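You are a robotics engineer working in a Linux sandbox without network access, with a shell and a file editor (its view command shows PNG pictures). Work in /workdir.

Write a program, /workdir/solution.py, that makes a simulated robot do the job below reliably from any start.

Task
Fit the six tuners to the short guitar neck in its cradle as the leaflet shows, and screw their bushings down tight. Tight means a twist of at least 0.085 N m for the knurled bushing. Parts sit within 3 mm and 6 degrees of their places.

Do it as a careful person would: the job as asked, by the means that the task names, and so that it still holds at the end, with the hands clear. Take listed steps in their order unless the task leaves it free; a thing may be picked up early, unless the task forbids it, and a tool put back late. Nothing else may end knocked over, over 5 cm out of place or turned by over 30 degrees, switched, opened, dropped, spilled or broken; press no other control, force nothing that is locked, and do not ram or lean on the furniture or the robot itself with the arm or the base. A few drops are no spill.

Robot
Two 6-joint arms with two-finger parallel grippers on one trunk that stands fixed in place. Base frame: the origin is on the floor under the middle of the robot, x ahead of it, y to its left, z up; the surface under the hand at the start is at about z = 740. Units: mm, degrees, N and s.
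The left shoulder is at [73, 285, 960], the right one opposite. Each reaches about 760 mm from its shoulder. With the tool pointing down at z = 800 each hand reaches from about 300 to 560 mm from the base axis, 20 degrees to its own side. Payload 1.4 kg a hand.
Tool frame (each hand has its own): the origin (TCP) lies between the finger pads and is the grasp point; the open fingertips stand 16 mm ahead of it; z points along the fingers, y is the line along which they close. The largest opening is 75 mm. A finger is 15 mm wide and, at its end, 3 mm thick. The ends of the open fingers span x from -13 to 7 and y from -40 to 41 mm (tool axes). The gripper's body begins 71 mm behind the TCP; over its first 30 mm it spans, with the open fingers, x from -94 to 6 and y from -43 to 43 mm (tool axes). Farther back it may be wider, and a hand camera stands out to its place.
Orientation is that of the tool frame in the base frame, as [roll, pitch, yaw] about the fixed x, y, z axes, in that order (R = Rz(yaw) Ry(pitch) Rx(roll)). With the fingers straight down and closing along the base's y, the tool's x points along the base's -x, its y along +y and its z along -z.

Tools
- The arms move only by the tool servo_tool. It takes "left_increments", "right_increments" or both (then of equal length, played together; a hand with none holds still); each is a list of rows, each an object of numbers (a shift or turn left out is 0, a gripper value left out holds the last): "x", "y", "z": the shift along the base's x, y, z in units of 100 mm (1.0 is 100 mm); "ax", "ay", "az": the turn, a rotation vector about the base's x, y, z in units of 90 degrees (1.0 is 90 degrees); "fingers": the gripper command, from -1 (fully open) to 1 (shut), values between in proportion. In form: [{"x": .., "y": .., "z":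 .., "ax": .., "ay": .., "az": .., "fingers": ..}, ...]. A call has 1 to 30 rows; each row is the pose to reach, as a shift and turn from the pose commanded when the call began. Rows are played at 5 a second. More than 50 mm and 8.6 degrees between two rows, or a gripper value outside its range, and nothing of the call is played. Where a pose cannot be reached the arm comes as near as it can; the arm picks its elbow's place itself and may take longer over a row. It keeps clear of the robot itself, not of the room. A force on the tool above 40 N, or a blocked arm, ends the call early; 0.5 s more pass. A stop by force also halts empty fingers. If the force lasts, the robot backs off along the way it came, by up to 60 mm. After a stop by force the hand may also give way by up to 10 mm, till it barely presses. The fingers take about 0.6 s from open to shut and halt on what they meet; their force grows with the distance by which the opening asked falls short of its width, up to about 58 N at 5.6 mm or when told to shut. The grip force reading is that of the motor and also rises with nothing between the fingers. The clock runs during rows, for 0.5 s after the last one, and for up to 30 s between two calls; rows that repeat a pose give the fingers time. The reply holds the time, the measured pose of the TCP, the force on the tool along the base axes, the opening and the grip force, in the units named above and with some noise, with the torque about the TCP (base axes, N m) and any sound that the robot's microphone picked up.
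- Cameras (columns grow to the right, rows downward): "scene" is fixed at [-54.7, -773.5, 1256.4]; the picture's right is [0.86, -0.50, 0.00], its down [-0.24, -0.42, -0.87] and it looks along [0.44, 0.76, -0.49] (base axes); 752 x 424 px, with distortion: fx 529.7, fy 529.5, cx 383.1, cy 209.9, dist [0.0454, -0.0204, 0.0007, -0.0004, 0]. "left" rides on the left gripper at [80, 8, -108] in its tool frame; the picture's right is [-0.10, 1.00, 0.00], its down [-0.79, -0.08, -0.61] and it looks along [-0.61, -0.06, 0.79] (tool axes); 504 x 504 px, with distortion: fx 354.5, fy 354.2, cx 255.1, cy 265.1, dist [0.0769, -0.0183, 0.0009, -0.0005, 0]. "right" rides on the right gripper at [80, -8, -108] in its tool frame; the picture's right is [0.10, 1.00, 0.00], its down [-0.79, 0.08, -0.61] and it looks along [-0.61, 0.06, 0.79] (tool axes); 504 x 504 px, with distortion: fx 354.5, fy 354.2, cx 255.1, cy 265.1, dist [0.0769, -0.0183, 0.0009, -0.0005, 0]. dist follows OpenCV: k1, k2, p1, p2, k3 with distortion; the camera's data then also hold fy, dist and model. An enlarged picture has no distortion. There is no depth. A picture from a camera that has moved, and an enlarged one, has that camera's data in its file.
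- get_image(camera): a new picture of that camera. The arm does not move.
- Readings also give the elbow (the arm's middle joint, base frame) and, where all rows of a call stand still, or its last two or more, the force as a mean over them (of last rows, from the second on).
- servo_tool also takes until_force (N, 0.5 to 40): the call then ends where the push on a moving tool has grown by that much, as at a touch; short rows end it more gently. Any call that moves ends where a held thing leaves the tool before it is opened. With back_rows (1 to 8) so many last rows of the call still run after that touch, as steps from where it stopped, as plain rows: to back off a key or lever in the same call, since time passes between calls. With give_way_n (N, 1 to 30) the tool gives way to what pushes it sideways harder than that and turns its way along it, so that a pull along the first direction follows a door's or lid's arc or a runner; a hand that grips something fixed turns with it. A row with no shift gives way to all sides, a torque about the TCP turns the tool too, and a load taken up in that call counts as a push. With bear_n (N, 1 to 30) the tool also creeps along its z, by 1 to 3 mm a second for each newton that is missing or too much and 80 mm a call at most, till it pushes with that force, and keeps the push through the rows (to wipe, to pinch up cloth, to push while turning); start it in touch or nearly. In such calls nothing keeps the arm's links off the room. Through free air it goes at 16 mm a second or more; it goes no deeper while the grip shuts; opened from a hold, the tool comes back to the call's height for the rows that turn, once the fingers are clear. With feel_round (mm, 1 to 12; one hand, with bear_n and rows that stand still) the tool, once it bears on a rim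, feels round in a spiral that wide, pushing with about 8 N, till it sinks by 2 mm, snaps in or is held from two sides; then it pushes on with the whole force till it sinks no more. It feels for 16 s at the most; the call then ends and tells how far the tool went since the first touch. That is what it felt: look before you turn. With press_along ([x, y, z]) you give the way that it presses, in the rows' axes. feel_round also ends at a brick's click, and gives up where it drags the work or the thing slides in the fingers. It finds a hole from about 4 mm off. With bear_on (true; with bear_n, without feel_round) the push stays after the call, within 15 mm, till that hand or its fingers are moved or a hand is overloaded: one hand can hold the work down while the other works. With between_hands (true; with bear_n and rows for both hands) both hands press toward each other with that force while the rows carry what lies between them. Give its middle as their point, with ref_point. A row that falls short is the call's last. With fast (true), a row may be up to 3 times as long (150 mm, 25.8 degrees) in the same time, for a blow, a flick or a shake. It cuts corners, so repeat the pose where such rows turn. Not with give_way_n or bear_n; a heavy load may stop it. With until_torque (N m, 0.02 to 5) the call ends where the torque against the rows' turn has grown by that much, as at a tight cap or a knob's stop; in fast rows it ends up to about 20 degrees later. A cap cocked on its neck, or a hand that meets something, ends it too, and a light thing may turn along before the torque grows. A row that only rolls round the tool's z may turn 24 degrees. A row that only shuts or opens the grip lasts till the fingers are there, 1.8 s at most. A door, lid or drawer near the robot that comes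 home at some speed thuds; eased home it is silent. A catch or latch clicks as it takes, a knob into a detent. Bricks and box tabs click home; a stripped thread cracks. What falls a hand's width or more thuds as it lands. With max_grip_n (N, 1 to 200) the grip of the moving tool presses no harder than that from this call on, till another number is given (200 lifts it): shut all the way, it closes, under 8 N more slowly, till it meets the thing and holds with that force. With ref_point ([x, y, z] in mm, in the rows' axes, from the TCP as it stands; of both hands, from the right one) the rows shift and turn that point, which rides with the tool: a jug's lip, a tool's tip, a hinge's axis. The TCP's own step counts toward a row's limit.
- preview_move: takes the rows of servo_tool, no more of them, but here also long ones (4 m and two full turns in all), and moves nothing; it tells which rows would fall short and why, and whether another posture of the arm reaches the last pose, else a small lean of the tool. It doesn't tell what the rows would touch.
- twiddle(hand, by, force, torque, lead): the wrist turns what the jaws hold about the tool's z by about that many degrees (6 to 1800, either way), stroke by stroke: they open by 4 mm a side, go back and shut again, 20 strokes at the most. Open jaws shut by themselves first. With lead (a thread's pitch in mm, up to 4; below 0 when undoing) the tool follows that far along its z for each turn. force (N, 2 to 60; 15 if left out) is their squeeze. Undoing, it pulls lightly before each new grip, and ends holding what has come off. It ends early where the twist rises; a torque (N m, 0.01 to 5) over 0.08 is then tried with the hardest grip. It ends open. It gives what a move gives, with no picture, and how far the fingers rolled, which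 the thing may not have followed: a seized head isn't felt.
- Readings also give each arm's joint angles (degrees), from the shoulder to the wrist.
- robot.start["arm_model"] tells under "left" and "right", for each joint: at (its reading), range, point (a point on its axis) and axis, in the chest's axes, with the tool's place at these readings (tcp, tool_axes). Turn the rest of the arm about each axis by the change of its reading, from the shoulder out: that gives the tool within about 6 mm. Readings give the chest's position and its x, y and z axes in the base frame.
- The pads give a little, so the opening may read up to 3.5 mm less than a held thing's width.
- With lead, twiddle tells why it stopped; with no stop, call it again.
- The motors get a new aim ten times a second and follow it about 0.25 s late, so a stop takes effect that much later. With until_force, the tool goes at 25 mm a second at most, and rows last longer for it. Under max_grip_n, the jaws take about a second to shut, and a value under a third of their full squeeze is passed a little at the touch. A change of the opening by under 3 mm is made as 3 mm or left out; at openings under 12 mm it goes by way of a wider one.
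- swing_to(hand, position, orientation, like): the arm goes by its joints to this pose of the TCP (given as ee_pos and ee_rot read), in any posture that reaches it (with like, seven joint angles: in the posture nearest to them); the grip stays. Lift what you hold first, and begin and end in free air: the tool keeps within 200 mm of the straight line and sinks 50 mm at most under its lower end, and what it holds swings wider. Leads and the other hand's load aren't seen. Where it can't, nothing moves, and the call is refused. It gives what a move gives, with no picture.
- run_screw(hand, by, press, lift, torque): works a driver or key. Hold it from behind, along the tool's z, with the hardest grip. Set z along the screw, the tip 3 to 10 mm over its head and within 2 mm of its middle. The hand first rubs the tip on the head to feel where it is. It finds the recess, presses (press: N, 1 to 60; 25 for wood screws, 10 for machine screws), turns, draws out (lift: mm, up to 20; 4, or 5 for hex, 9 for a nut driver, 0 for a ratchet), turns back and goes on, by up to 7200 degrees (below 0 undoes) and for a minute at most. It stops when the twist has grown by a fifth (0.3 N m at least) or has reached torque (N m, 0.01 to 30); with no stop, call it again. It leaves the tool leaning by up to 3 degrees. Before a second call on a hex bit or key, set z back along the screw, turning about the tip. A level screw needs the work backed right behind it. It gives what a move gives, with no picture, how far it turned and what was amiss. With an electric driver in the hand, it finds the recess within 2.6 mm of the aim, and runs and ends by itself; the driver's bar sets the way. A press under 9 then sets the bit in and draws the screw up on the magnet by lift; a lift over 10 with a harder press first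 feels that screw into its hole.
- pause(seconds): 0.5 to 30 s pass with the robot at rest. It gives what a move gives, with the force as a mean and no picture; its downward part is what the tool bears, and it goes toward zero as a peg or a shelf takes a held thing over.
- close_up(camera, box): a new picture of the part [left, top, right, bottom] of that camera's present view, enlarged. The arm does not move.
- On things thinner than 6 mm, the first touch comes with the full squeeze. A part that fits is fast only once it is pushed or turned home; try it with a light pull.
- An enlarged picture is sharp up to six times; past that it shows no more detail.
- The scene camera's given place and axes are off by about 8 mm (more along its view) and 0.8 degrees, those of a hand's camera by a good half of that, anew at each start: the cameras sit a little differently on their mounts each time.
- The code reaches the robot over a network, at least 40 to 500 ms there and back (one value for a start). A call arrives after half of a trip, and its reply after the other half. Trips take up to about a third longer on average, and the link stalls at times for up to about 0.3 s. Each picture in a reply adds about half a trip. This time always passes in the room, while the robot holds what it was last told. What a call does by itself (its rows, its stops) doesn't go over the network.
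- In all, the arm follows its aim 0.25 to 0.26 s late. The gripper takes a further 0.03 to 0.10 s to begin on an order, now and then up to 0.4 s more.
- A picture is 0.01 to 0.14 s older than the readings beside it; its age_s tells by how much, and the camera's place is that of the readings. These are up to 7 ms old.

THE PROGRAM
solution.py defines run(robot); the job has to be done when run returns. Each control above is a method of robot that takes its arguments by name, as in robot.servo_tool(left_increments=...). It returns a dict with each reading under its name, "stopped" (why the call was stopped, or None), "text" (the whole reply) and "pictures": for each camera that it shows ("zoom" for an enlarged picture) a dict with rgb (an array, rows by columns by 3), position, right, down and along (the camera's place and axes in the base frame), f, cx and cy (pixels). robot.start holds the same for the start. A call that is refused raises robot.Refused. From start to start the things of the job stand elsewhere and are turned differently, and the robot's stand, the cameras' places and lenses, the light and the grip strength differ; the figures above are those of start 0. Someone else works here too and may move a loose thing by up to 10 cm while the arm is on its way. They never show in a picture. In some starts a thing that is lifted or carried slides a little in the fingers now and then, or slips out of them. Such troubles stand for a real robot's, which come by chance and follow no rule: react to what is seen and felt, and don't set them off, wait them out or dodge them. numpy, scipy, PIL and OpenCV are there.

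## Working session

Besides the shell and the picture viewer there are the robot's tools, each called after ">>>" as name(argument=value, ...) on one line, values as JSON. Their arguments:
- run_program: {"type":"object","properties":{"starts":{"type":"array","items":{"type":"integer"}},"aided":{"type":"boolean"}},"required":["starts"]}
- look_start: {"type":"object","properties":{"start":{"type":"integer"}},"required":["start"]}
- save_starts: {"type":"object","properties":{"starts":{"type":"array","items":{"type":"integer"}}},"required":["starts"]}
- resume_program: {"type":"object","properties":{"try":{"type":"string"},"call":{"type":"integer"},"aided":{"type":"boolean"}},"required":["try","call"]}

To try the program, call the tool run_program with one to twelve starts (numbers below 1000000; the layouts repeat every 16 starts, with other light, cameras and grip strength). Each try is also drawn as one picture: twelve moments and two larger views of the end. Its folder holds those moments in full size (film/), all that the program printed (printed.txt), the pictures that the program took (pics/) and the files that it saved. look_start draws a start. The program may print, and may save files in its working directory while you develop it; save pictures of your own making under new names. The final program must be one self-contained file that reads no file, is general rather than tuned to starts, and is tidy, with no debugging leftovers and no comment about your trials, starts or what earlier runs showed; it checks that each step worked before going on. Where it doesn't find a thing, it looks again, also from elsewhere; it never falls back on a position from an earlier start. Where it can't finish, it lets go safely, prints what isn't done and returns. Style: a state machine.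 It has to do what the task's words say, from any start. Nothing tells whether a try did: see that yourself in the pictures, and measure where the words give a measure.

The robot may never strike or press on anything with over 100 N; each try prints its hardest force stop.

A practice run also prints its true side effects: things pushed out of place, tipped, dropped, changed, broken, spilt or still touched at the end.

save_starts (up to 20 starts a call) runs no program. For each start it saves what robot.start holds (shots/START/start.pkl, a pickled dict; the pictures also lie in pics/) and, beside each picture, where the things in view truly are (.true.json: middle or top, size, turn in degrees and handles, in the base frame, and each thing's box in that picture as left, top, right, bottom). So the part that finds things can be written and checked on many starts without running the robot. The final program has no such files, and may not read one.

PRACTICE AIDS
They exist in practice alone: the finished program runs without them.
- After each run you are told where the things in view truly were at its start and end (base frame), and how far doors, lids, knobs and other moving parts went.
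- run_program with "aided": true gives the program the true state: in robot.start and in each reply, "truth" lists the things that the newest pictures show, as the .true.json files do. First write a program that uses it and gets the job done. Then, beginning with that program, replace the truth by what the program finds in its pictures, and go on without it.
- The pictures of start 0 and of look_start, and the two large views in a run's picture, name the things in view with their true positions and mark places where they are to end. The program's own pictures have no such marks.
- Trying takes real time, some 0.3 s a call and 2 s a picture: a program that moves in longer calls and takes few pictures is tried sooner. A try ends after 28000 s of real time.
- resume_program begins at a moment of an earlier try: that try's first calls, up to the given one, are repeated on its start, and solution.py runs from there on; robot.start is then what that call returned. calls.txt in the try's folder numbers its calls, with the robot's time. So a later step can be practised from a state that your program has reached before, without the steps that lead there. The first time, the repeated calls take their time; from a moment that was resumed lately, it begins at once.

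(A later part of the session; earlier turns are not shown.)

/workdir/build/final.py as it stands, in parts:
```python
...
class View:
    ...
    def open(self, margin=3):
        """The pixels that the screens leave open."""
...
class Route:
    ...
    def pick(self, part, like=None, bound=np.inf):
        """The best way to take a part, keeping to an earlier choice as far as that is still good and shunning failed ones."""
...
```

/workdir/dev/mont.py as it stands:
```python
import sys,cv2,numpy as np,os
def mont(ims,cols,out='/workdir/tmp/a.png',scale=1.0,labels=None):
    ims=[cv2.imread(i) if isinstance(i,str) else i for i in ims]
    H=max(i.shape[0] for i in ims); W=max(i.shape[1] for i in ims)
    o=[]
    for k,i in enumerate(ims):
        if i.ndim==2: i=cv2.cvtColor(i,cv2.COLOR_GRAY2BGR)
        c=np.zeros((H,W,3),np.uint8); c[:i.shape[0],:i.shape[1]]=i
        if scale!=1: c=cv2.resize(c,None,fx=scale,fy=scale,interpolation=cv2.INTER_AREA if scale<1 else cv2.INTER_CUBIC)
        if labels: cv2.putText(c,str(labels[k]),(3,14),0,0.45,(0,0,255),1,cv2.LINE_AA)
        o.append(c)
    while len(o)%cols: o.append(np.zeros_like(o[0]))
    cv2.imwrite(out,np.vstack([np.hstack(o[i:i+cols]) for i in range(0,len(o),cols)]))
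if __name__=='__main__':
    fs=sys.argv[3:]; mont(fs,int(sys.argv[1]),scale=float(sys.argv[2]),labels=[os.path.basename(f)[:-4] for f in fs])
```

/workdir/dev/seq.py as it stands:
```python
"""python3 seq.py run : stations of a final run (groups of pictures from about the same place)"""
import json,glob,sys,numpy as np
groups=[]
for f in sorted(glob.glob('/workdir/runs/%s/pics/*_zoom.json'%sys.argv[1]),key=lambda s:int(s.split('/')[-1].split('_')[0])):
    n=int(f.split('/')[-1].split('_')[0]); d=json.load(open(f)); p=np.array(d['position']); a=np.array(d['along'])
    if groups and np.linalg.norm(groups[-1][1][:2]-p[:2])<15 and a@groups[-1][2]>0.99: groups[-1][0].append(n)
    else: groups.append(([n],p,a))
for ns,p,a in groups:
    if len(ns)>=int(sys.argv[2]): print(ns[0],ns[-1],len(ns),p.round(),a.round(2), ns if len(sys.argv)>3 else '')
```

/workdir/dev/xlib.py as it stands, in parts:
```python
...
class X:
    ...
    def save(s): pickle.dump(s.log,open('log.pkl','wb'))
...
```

View /workdir/runs/073_start418/film.png

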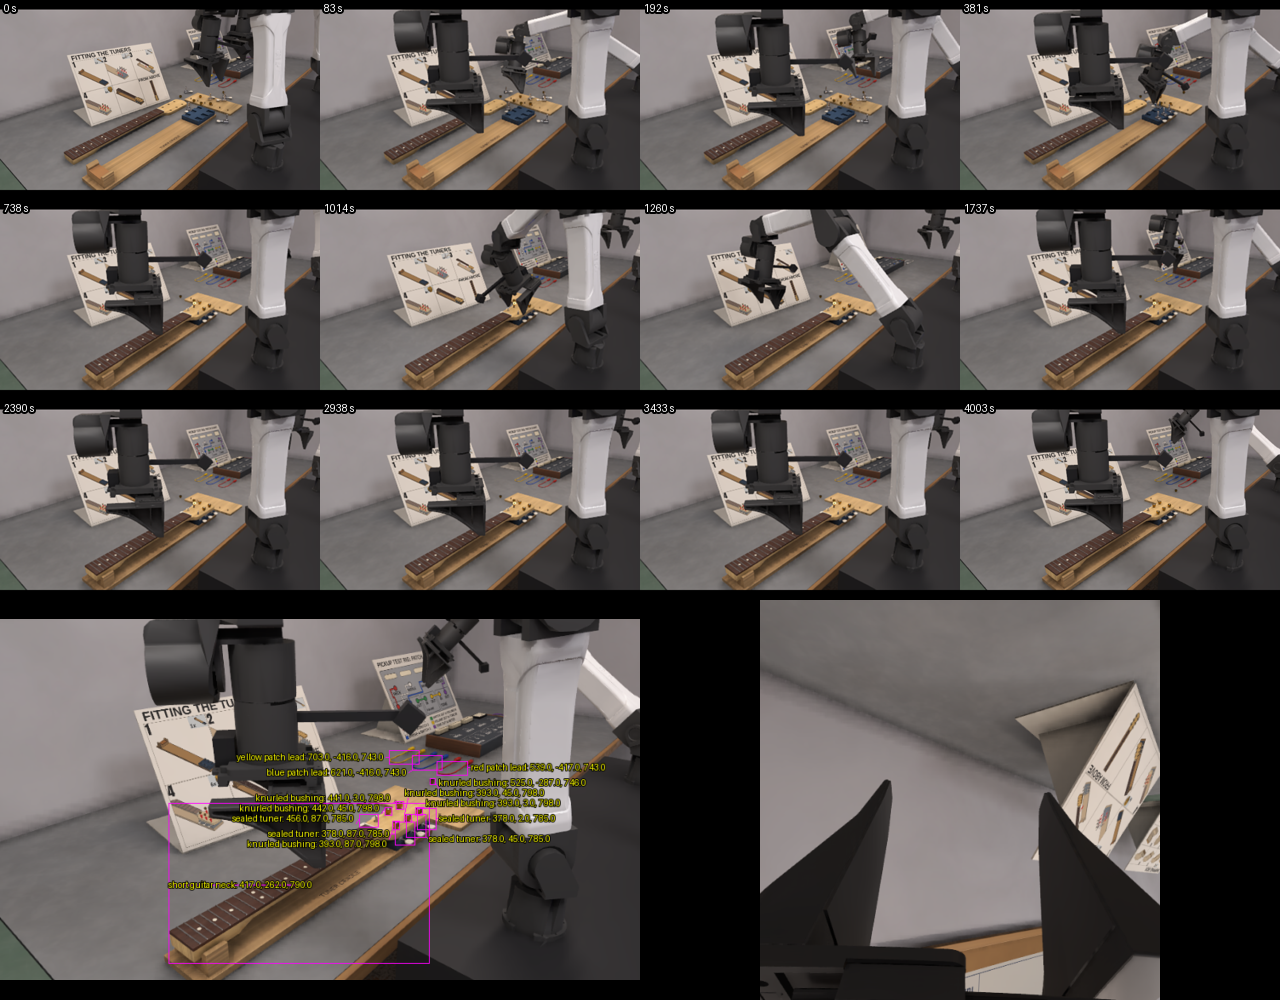

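View /workdir/runs/073_start421/film.png

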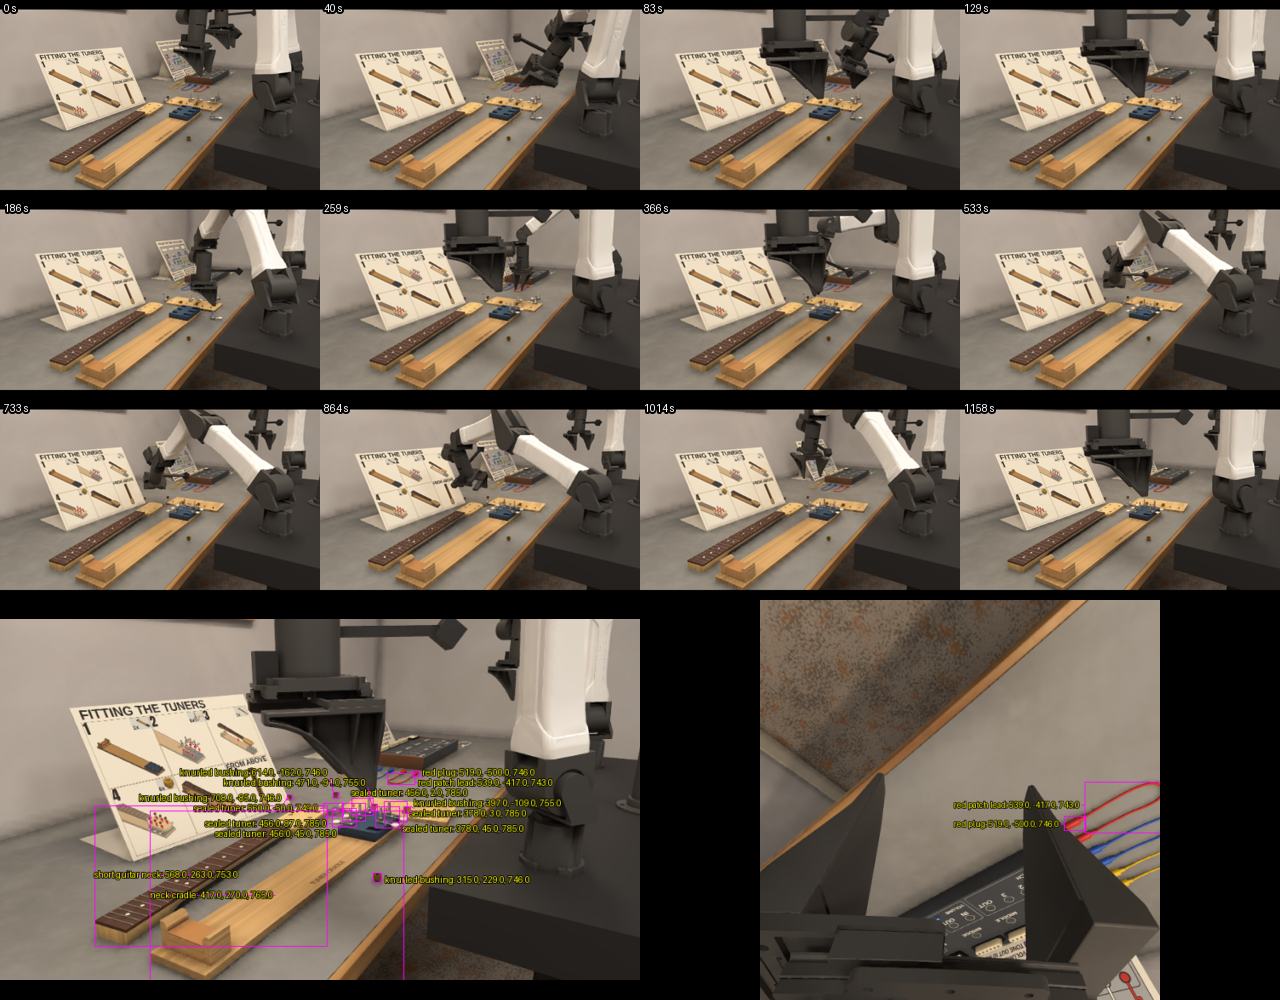

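```bash
cd /workdir; cat dev/pm.py | head -20; timeout 60 python3 dev/seq.py 073_start418 1 2>&1 | tail -40 | cut -c1-220; echo; timeout 60 python3 dev/seq.py 073_start421 1 2>&1 | tail -25 | cut -c1-220; sed -n '/    def decide(self/,/    def search(self/p' solution.py
```

```text
"""python3 pm.py run n,n,.. : montage of a final run's pictures -> tmp/a.png"""
import sys,cv2,numpy as np
ims=[]
for n in sys.argv[2].split(','):
    im=cv2.resize(cv2.imread('/workdir/runs/%s/pics/%03d_zoom.png'%(sys.argv[1],int(n))),(504,504)); cv2.putText(im,n,(5,18),0,.6,(0,255,255),2); ims.append(im)
c=min(len(ims),4 if len(ims)>6 else 3 if len(ims)!=4 else 2); ims+=[ims[0]*0]*(-len(ims)%c)
out=np.vstack([np.hstack(ims[i:i+c]) for i in range(0,len(ims),c)])
if c>2: out=cv2.resize(out,None,fx=1280/out.shape[1],fy=1280/out.shape[1],interpolation=cv2.INTER_AREA)
cv2.imwrite('/workdir/tmp/a.png',out)
1432 1441 9 [ 445. -280.  899.] [ 0.82 -0.37 -0.43] 
1444 1447 4 [419. 452. 948.] [ 0.58  0.51 -0.63] 
1449 1449 1 [544. 493. 869.] [ 0.94 -0.31 -0.14] 
1451 1459 9 [374. 545. 939.] [-0.05 -0.83 -0.56] 
1462 1465 4 [ 560. -256.  870.] [ 0.9  -0.41 -0.16] 
1467 1467 1 [ 514. -109.  901.] [ 0.97 -0.16 -0.18] 
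1470 1471 2 [415. 505. 973.] [-0.52  0.28 -0.8 ] 
1474 1474 1 [ 560. -285.  866.] [ 0.98  0.1  -0.17] 
1478 1478 1 [453. 554. 900.] [ 0.92 -0.06 -0.39] 
1480 1480 1 [554. 267. 898.] [ 0.73  0.66 -0.17] 
1482 1482 1 [493. 505. 866.] [ 0.97  0.21 -0.16] 
1484 1484 1 [516. 535. 898.] [ 0.94 -0.31 -0.13] 
1487 1488 2 [ 543. -218.  898.] [ 0.9  -0.41 -0.17] 
1491 1491 1 [567. 408. 848.] [ 0.53  0.83 -0.16] 
1493 1493 1 [481. 569. 896.] [ 0.99 -0.05 -0.14] 
1495 1495 1 [436. 667. 966.] [ 0.1  -0.64 -0.76] 
1497 1497 1 [474. 616. 870.] [ 0.99 -0.05 -0.14] 
1499 1499 1 [549. 322. 897.] [ 0.88  0.45 -0.16] 
1501 1501 1 [525. 443. 895.] [ 0.88  0.45 -0.17] 
1505 1517 6 [520. -27. 944.] [ 0.06 -0.47 -0.88] 
1519 1545 10 [358. 136. 973.] [ 0.28 -0.36 -0.89] 
1547 1549 3 [ 464. -120.  838.] [ 0.95  0.11 -0.28] 
1551 1558 3 [ 482. -115.  808.] [ 0.96  0.13 -0.26] 
1560 1560 1 [ 444. -174.  844.] [ 0.55 -0.8  -0.24] 
1566 1566 1 [ 436. -156.  834.] [ 0.56 -0.79 -0.26] 
1569 1580 5 [ 528. -232.  932.] [-0.06 -0.45 -0.89] 
1583 1901 131 [515.  31. 967.] [-0.49  0.11 -0.86] 
1914 1914 1 [ 433.   10. 1003.] [ 0.09 -0.07 -0.99] 
1916 1917 2 [ 461. -114. 1013.] [ 0.27 -0.74 -0.62] 
1919 1924 6 [ 304. -226. 1011.] [ 0.7   0.3  -0.65] 
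1926 1926 1 [ 494. -120.  876.] [ 0.56 -0.81 -0.16] 
1928 1934 7 [ 503. -211.  952.] [ 0.83 -0.38 -0.42] 
1936 1937 2 [ 602. -160.  998.] [ 0.01 -0.14 -0.99] 
1939 1939 1 [ 346. -168. 1066.] [-0.18  0.07 -0.98] 
1941 1947 7 [ 310. -415. 1015.] [ 0.76  0.11 -0.64] 
1950 1954 5 [ 498. -382.  951.] [ 0.9   0.1  -0.42] 
1956 1956 1 [ 524. -142.  877.] [ 0.9  -0.41 -0.18] 
1958 1958 1 [ 390. -305.  986.] [-0.41 -0.47 -0.78] 
1960 1961 2 [ 525. -235.  952.] [ 0.12  0.91 -0.39] 
1963 1963 1 [ 561. -470.  915.] [ 0.62  0.77 -0.14] 

261 272 4 [314.  97. 905.] [ 0.88  0.1  -0.47] 
276 283 5 [ 461. -116.  899.] [ 0.91  0.19 -0.37] 
290 290 1 [404.  20. 997.] [ 0.22 -0.05 -0.98] 
293 294 2 [446. -14. 870.] [ 0.93 -0.33 -0.17] 
298 300 2 [642.  24. 886.] [-0.14 -0.84 -0.52] 
307 322 14 [ 535. -281.  950.] [ 0.21  0.91 -0.35] 
326 328 2 [482. -41. 894.] [ 0.86 -0.12 -0.49] 
334 348 13 [316.  70. 944.] [ 0.85 -0.31 -0.43] 
352 352 1 [ 440.   84. 1011.] [ 0.05  0.06 -1.  ] 
354 356 2 [472.   2. 892.] [ 0.81 -0.36 -0.46] 
363 376 13 [ 565.   48. 1003.] [ 0.   0.1 -1. ] 
379 381 2 [472. -33. 892.] [ 0.86 -0.11 -0.5 ] 
387 400 13 [ 465. -162.  997.] [ 0.39  0.75 -0.54] 
404 406 2 [478.  -2. 881.] [ 0.83 -0.38 -0.41] 
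412 412 1 [345. 149. 945.] [ 0.74 -0.53 -0.41] 
415 426 11 [ 564.   16. 1000.] [-0.    0.11 -0.99] 
429 431 2 [469.   1. 894.] [ 0.81 -0.36 -0.46] 
437 448 11 [ 426. -119.  995.] [ 0.56  0.64 -0.52] 
451 453 2 [462.  -4. 892.] [ 0.8  -0.35 -0.48] 
459 469 10 [ 392.  116. 1005.] [ 0.62 -0.46 -0.63] 
471 479 9 [541. 283. 941.] [ 0.17 -0.92 -0.35] 
483 487 5 [ 572.   -4. 1006.] [-0.06  0.08 -0.99] 
489 500 11 [ 524. -158.  948.] [ 0.21  0.92 -0.33] 
502 502 1 [471. -60. 946.] [-0.04  0.95 -0.32] 
504 508 5 [ 492. -187. 1010.] [-0.55  0.53 -0.64] 
    def decide(self):
        scene, patient = self.scene, self.fetches < MOST_FETCHES and self.draws < MOST_DRAWS
        if scene.neck is None:
            return State.SURVEY
        if len(scene.fitted(TUNERS)) < len(PLACES) and scene.neck_over_block():
            return State.FINISH if scene.fitted(BUSHINGS) else State.LIFT_NECK_OFF
        if max(scene.missing(TUNERS), scene.missing(BUSHINGS)) > 0 and self.searches < MOST_SEARCHES:
            return State.SEARCH
        if len(scene.fitted(TUNERS)) < len(PLACES):
            return State.FETCH if scene.loose(TUNERS) and patient else State.FINISH
        if not self.neck_seated:
            return State.LAY_NECK if self.inspected else State.INSPECT
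        if len(scene.fitted(BUSHINGS)) < len(PLACES) and scene.loose(BUSHINGS) and patient:
            return State.FETCH
        if not all(part.tight for part in scene.fitted(BUSHINGS).values()):
            return State.SCREW
        return State.FINISH if self.inspected else State.INSPECT

    def look_for(self, point, searches=0):
        """Starts a new search round a point."""
        self.focus, self.searches = point, searches
        self.scene.seen[:], self.scene.dismissed = False, []

    def search(self):
```

```bash
cd /workdir; python3 - <<'E'
import glob,os
from PIL import Image,ImageDraw
def sheet(run,pick,out):
    fs=sorted(glob.glob(f'runs/{run}/pics/*_zoom.png'),key=lambda f:int(os.path.basename(f).split('_')[0]))
    fs=pick(fs); S=Image.new('RGB',(6*250,4*250))
    for i,f in enumerate(fs[:24]):
        im=Image.open(f).convert('RGB').resize((250,250)); ImageDraw.Draw(im).text((3,3),os.path.basename(f)[:-9],fill=(255,255,0)); S.paste(im,(i%6*250,i//6*250))
    S.save(out)
sheet('073_start418',lambda f:f[-75:-57]+f[-6:],'tmp/f418.png')
sheet('073_start421',lambda f:f[-96::4],'tmp/f421.png')
E
```

```text
(no output)
```

View /workdir/tmp/f418.png

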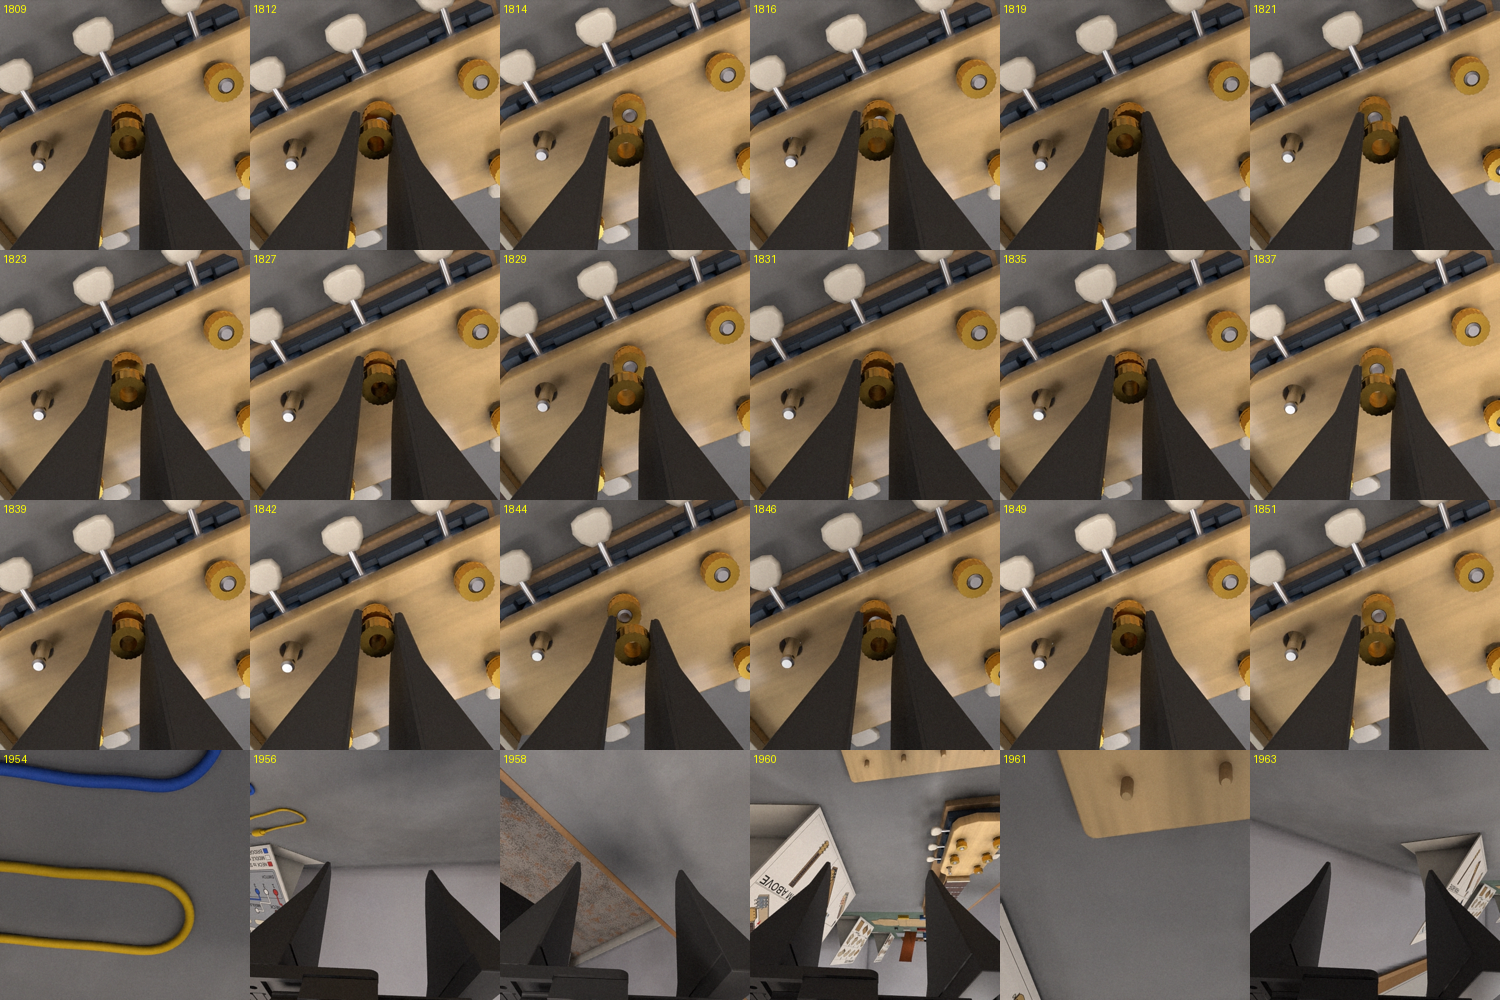

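View /workdir/tmp/f421.png

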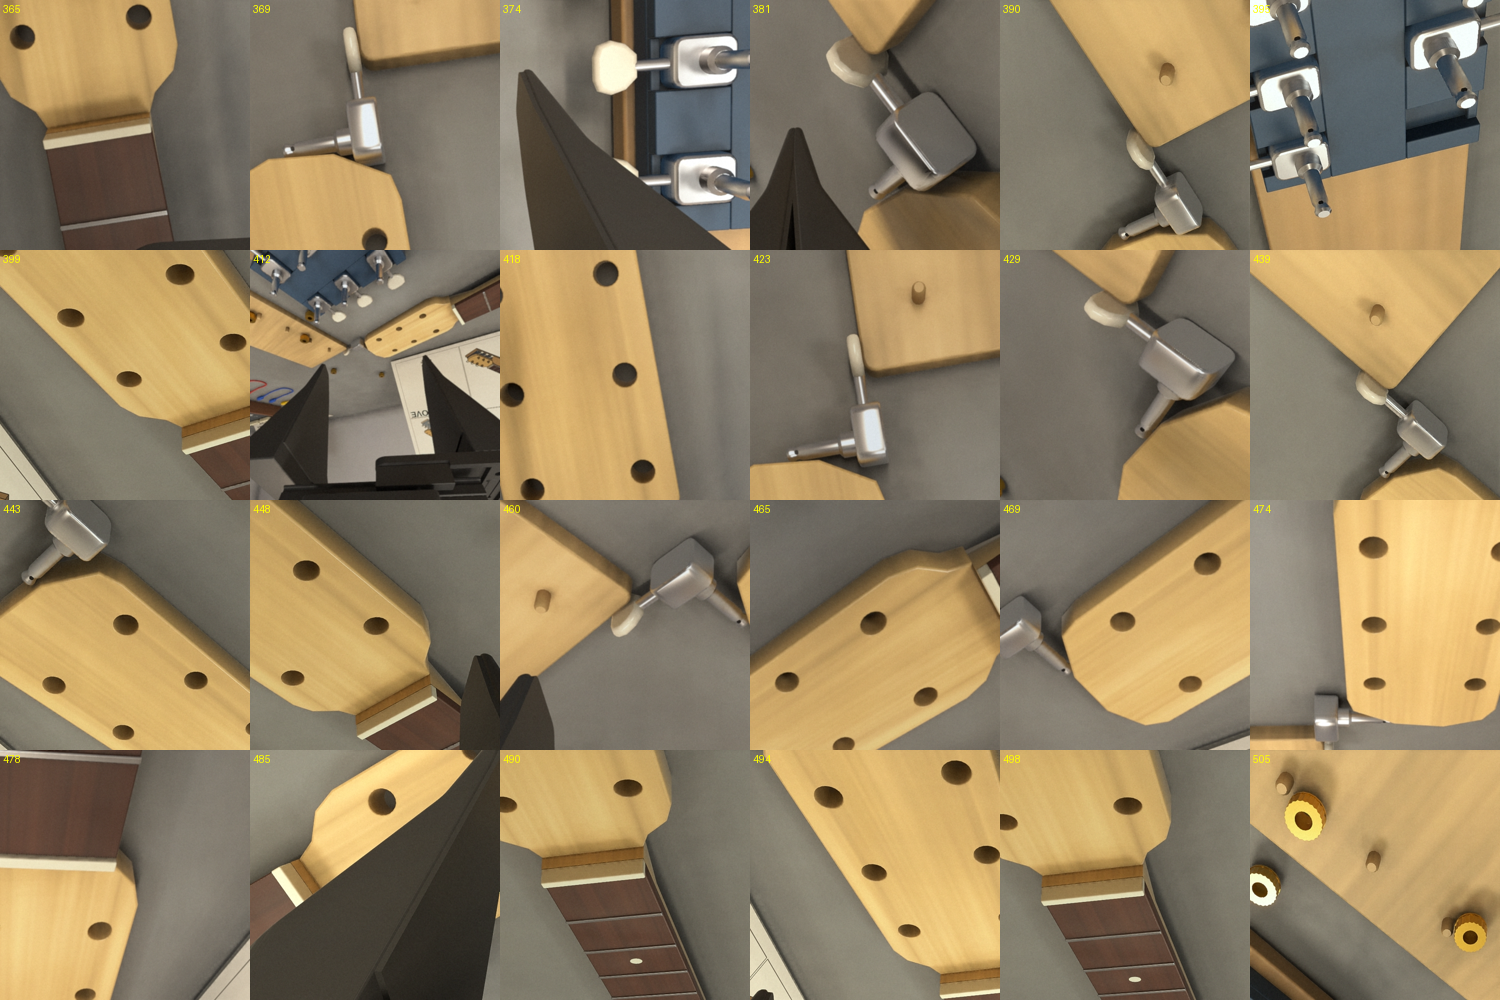

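```bash
cd /workdir; sed -n '/    def check_bushing(self/,/^    def [a-z_]*(self/p;/    def forget(self/,/^    def [a-z_]*(self/p;/    def fitted(self/,/^    def [a-z_]*(self/p;/    def missing(self/,/^    def [a-z_]*(self/p;/    def examine(self/,/^    def [a-z_]*(self/p;/    def set_bushing(self/,/^    def [a-z_]*(self/p;/    def carry(self/,/^    def [a-z_]*(self/p;/^class Part/,/^class /p' solution.py; grep -n "self.place\b" solution.py; ls runs/067_start313/states | tr '\n' ' '; cat dev/off.py | head -30; grep -n "def unpack" -A12 dev/dv.py
```

```text
class Part(Thing):
    """A tuner or a bushing; place is its index in PLACES once it is fitted."""

    def __init__(self, kind, T):
        super().__init__(kind.shape, T)
        self.kind, self.place, self.mishaps, self.misjudged = kind, None, 0, 0
        self.turned, self.tight = 0, False

    @property
    def anchor(self):
        return apply(self.pose, self.kind.anchor)

    @property
    def middle(self):
        return apply(self.pose, (self.shape.corners.min(0) + self.shape.corners.max(0)) / 2)

    def passes_for(self, other):
        """Whether this may be a second sighting of another part."""
        apart = length(self.anchor - other.anchor)
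        return apart < 11 or self.kind is other.kind and max(apart, length(self.position - other.position)) < 15


class Scene:
    def forget(self, thing):
        self.parts = [part for part in self.parts if part is not thing]
        if thing is self.neck:
            self.neck = None

    def relief(self, *but):
    def fitted(self, kind):
        return {part.place: part for part in self.parts if part.place is not None and part.kind is kind}

    def strays(self):
    def missing(self, kind):
        return len(PLACES) - len(self.loose(kind)) - len(self.fitted(kind))

    def pocket(self, place):
    def examine(self, arm, point):
        """Enlarges a spot, and notes the part that it turns out to be."""
        view = self.onto(arm.look(point, 100))
        for kind in (BUSHINGS, TUNERS):
            found = self.identify(kind, view, view.project(point))
            hidden = view.shows(apply(found.pose, kind.shape.corners)).mean() < 0.6
            if found.support > kind.proof + 0.22 * hidden:
                part, place = Part(kind, found.pose), self.place_at(found.pose[:3, 3])
                if any(part.passes_for(other) for other in self.parts if other.place is not None):
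                    break
                if kind is BUSHINGS and self.on_post(part, place):
                    part.place = place
                twins = [other for other in self.loose() if length(other.anchor - part.anchor) < 11]
                self.parts = [other for other in self.parts if other not in twins] + [part]
                return
        self.dismissed.append(point)

    def take_stock(self, arm, keen=False):
    def check_bushing(self, part, view):
        """How high a bushing's head stands over the headstock; None if it isn't on its post, and then it counts as lost."""
        hole, fits = self.neck.pose @ pose(PLACES[part.place]), {}
        views = [self.onto(view, part, self.fitted(TUNERS).get(part.place))]
        for height in (1, 3, 5, 7):
            rough = search(mounted(height), [hole], views, grid(4, 0.5))[0]
            fits[height] = fit(mounted(height), rough, views, (2, 2, 0.2, 1, 1, 0.01), (0.7, 0.5, 0.4))
        height = max(fits, key=lambda height: fits[height].support)
        if fits[height].support < 0.68:
            self.forget(part)
            return None
        part.pose = raised(fits[height].pose, height - STEM)
        return height


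# ---------------------------------------------------------------- choosing grasps

HOVER, LAST_LOOK, LIFT, DRAW = 55, 18, 75, 60
RELAY, DROPS = 7, (0, 3, 6)
STROKE_STEP, SHORTEST_STROKE = 5, 13

Choice = namedtuple("Choice", "cost thing arm grip tool")


def backed(tools, distance, slant=2):
    """Tool poses drawn back the way they come: up, along the fingers and off the trunk, between the fingers' flats."""
    off_trunk = np.multiply.outer(np.clip((215 - tools[..., 0, 3]) / 50, 0, 0.9), X)
    closing, way = tools[..., :3, 1], unit(Z - slant * tools[..., :3, 2])
    way = np.where(off_trunk > 0, np.maximum(way, off_trunk), way)
    return shifted(tools, distance * unit(way - closing * (closing * way).sum(-1, keepdims=True)))


def reachable(arm, tools):
    """Whether the fingers point down well enough and the joints stay within their ranges."""
    good = (tools[..., 2, 2] < -0.45) & (np.abs(tools[..., 2, 1]) < 0.6)
    if good.any():
        q = inverse(arm.side, tools[good])
        good[good] = ((q > JOINT_LOW) & (q < JOINT_HIGH)).all(-1)
    return good


def reach_cost(arm, tools):
    """What it costs to bring the joints to each tool pose; infinite where they can't get there."""
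    margin = np.minimum(arm.margin(tools), arm.margin(raised(tools, HOVER)))
    elbow = arm.joints(tools)[..., 2]
    return np.where(margin > 1, np.maximum(8 - margin, 0) / 4 + np.maximum(55 - elbow, 0) / 10, np.inf)


def room_cost(arm, tools, grip_, relief, thinning=1):
    """What it costs to have the hand this close to other things; infinite where it would touch them."""
    body = hand_skin(grip_.width + 1, grip_.opening)[::thinning]
    least, ample = [arm.room(relief, tools, body, margin) for margin in (2, 5)]
    for height in (20, HOVER):
        least = np.minimum(least, arm.room(relief, backed(tools, height), body[::3], 2))
    return np.where(least > 1.5, np.clip(3 - ample, 0, 6) / 2, np.inf)


def effort(arm, tools, grip_, relief):
    """The cost of each tool pose, from a rough outline of the hand."""
    cost, good = np.full(tools.shape[:-2], np.inf), reachable(arm, tools)
    if good.any():
        cost[good] = reach_cost(arm, tools[good]) + room_cost(arm, tools[good], grip_, relief, 11)
    return cost


def cheapest(arm, tools, costs, grip_, relief, watched=None, bound=np.inf):
    """The best of many tool poses over which the camera sees a watched point, and its cost.

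    The cost is infinite if none of them costs less than the bound."""
    tools, costs = tools.reshape(-1, 4, 4), costs.ravel()
    order = np.argsort(costs)[:(costs < bound).sum()]
    order, best = order[reachable(arm, tools[order])], (np.inf, np.eye(4))
    for batch in np.split(order, range(150, len(order), 150)):
        batch = batch[costs[batch] < bound]
        if len(batch) == 0:
            break
        total = costs[batch] + reach_cost(arm, tools[batch]) + arm.journey(tools[batch]) / 4
        if watched is not None:
            for height, surcharge in ((HOVER, np.inf), (LAST_LOOK, 2)):
                cameras = backed(tools[batch], height) @ arm.mount()
                askew = angle(watched - cameras[:, :3, 3], cameras[:, :3, 2]) > 30
                total[askew | relief.hides(watched, cameras[:, :3, 3], 5)] += surcharge
        hopeful = total + room_cost(arm, tools[batch], grip_, relief, 11) < bound
        if hopeful.any():
            total = total[hopeful] + room_cost(arm, tools[batch[hopeful]], grip_, relief)
            if total.min() < bound:
                bound, best = total.min(), (total.min(), tools[batch[hopeful][total.argmin()]])
    return best


def clearings(scene, arms, count=5):
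    """Free places on the table, spread out, at which a part can be laid down."""
    relief = scene.relief()
    room = cv2.distanceTransform(np.uint8(relief.widened(0) < TABLE + 1), cv2.DIST_L2, 5)
    points = apply(scene.cradle.pose, grid((400, 400), 10) + (TABLE - BLOCK_TOP) * Z)
    room = room[tuple(relief.cells(points).T)]
    distance = np.min([np.abs(length((points - ARM_BASE[arm.side])[:, :2]) - 400) for arm in arms], 0)
    merit = np.minimum(room, 110) - np.maximum(distance - 60, 0) / 2
    merit[(room < 45) | (points[:, 0] < max(scene.cradle.position[0] - 120, 260))] = -np.inf
    chosen = []
    while len(chosen) < count and merit.max() > -np.inf:
        chosen.append(points[merit.argmax()])
        merit[length(points - chosen[-1]) < 110] = -np.inf
    return np.reshape(chosen, (-1, 3))


def sunken(part, relief):
    """How far a part seems to reach into what it lies on; the hand is then as much higher than it seems."""
    corners = apply(part.pose, part.shape.corners)
    return np.clip((relief.under(corners[:, None] + grid(5, 5)).min(1) - corners[:, 2]).max(), 0, 3)


def can_fit(grip_, grasps, leeway):
    """Whether a part can be fitted that is held with these tool poses, given in its own frame.

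    One that was taken askew can't: the pads may square it at any moment."""
    up = grasps[..., 2, :3]
    lean = np.degrees(np.arctan2(-up[..., :1], -up[..., 2:]))
    return (np.abs(lean - grip_.fitting).min(-1, initial=90) < leeway) & (np.abs(up[..., 1]) < 0.09)


class Route:
    """The cheapest ways to get a part to one of its goals, laying it down and taking it anew where need be."""

    def __init__(self, kind, goals, scene, arms, failed):
    def carry(self):
        arm, part, _, offset = self.hold
        part.pose = arm.tool() @ offset
        self.study_hold(arm.look(part.middle, 70), 3)
        T = self.route.destination(self.hold)
        fitting = T[2, 3] > BLOCK_TOP - POCKET_DEPTH
        self.go(arm, raised(T, 35 if fitting else HOVER) @ inv(self.hold.offset))
        if fitting:
            self.place, self.goal = self.scene.place_at(T[:3, 3]), T
            return State.SET_BUSHING if part.kind is BUSHINGS else State.SEAT_TUNER
        part.pose = arm.tool() @ self.hold.offset
        self.study_hold(arm.look(part.middle, 70))
        self.lay_down(T)
        if not self.scene.sight(part, arm):
            self.scene.forget(part)
            self.look_for(part.position)
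        return State.DECIDE

    def lay_down(self, T):
    def set_bushing(self):
        scene, (arm, part, _, _) = self.scene, self.hold
        self.enter(lambda view: pose(scene.post_top(self.place, view), self.goal[:3, :3]), [3.5, 7.5])
        self.let_go()
        part.place, part.mishaps, self.inspected = self.place, 0, False
        if scene.check_bushing(part, arm.look(part.middle, 100)) is None:
            self.look_for(part.position)
        return State.DECIDE

    def take_neck(self, goal, beside=None):
1210:        self.kind, self.place, self.mishaps, self.misjudged = kind, None, 0, 0
1790:        self.hold = self.route = self.place = self.goal = self.neck_home = None
2038:            self.place, self.goal = self.scene.place_at(T[:3, 3]), T
2107:        pocket = scene.pocket(self.place)
2112:        part.place, self.inspected = self.place, False
2120:        self.enter(lambda view: pose(scene.post_top(self.place, view), self.goal[:3, :3]), [3.5, 7.5])
2122:        part.place, part.mishaps, self.inspected = self.place, 0, False
CALIBRATE_0.pkl CARRY_103.pkl CARRY_130.pkl CARRY_156.pkl CARRY_182.pkl CARRY_208.pkl CARRY_230.pkl CARRY_256.pkl CARRY_279.pkl CARRY_348.pkl CARRY_382.pkl CARRY_404.pkl CARRY_430.pkl CARRY_458.pkl CARRY_484.pkl CARRY_510.pkl CARRY_534.pkl FETCH_117.pkl FETCH_144.pkl FETCH_170.pkl FETCH_196.pkl FETCH_217.pkl FETCH_244.pkl FETCH_266.pkl FETCH_336.pkl FETCH_362.pkl FETCH_370.pkl FETCH_391.pkl FETCH_418.pkl FETCH_444.pkl FETCH_472.pkl FETCH_498.pkl FETCH_520.pkl FETCH_90.pkl INSPECT_293.pkl INSPECT_333.pkl LAY_NECK_296.pkl SCREW_548.pkl SEARCH_364.pkl SEARCH_70.pkl SEARCH_80.pkl SEARCH_85.pkl SEAT_TUNER_105.pkl SEAT_TUNER_132.pkl SEAT_TUNER_158.pkl SEAT_TUNER_184.pkl SEAT_TUNER_232.pkl SEAT_TUNER_281.pkl SET_BUSHING_350.pkl SET_BUSHING_406.pkl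 SET_BUSHING_432.pkl SET_BUSHING_460.pkl SET_BUSHING_486.pkl SET_BUSHING_536.pkl SURVEY_61.pkl """offline: load a saved state with a kinematic stand-in for the robot"""
from harness import *
import harness
class Halt(Exception): pass
class Fake:
    Refused=Halt
    def __init__(s): s.job=None; s.n=0; s.rows=[]
    def servo_tool(s,**k):
        out=dict(stopped=None,text='',pictures={})
        for a in s.job.arms:
            T=forward(a.side,a.aim); w=a.width
            if a.side+'_increments' in k:
                R=k[a.side+'_increments']; st=np.array([[r[c] for c in('x','y','z','ax','ay','az')] for r in R])*np.repeat([100,90],3)
                Ts=nudged(T,st); q=inverse(a.side,Ts); s.rows.append(q); T=Ts[-1]
                if 'fingers' in R[-1]: w=37.5*(1-R[-1]['fingers'])
            out.update({a.side+'_ee_pos':T[:3,3],a.side+'_ee_rot':Rotation.from_matrix(T[:3,:3]).as_euler('xyz',degrees=True),a.side+'_gripper_width':w,a.side+'_wrist_force':np.zeros(3),a.side+'_wrist_torque':np.zeros(3)})
        return out
    def close_up(s,**k): raise Halt
def state(run,call):
    harness.SPY=Fake(); f=glob.glob('/workdir/runs/%s/states/*_%s.pkl'%(run,call))[0]
    job,name=Unpick(open(f,'rb')).load(); harness.SPY.job=job; return job,name
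def step(job,name):
    try: return getattr(job,State[name].value)()
    except Halt: pass
32:def unpack(d,errors=None,run=None):
33-    a=FakeArm(d)
34-    if run: a.lens=dict(rgb=cv2.imread(run+'/pics/000_%s.png'%a.side)[...,::-1])
35-    if errors is not None: a.errors=errors
36-    v=View(dict(d,rgb=cv2.imdecode(d['png'],1)),a); v.d=d; return v
37-from mont import mont
```

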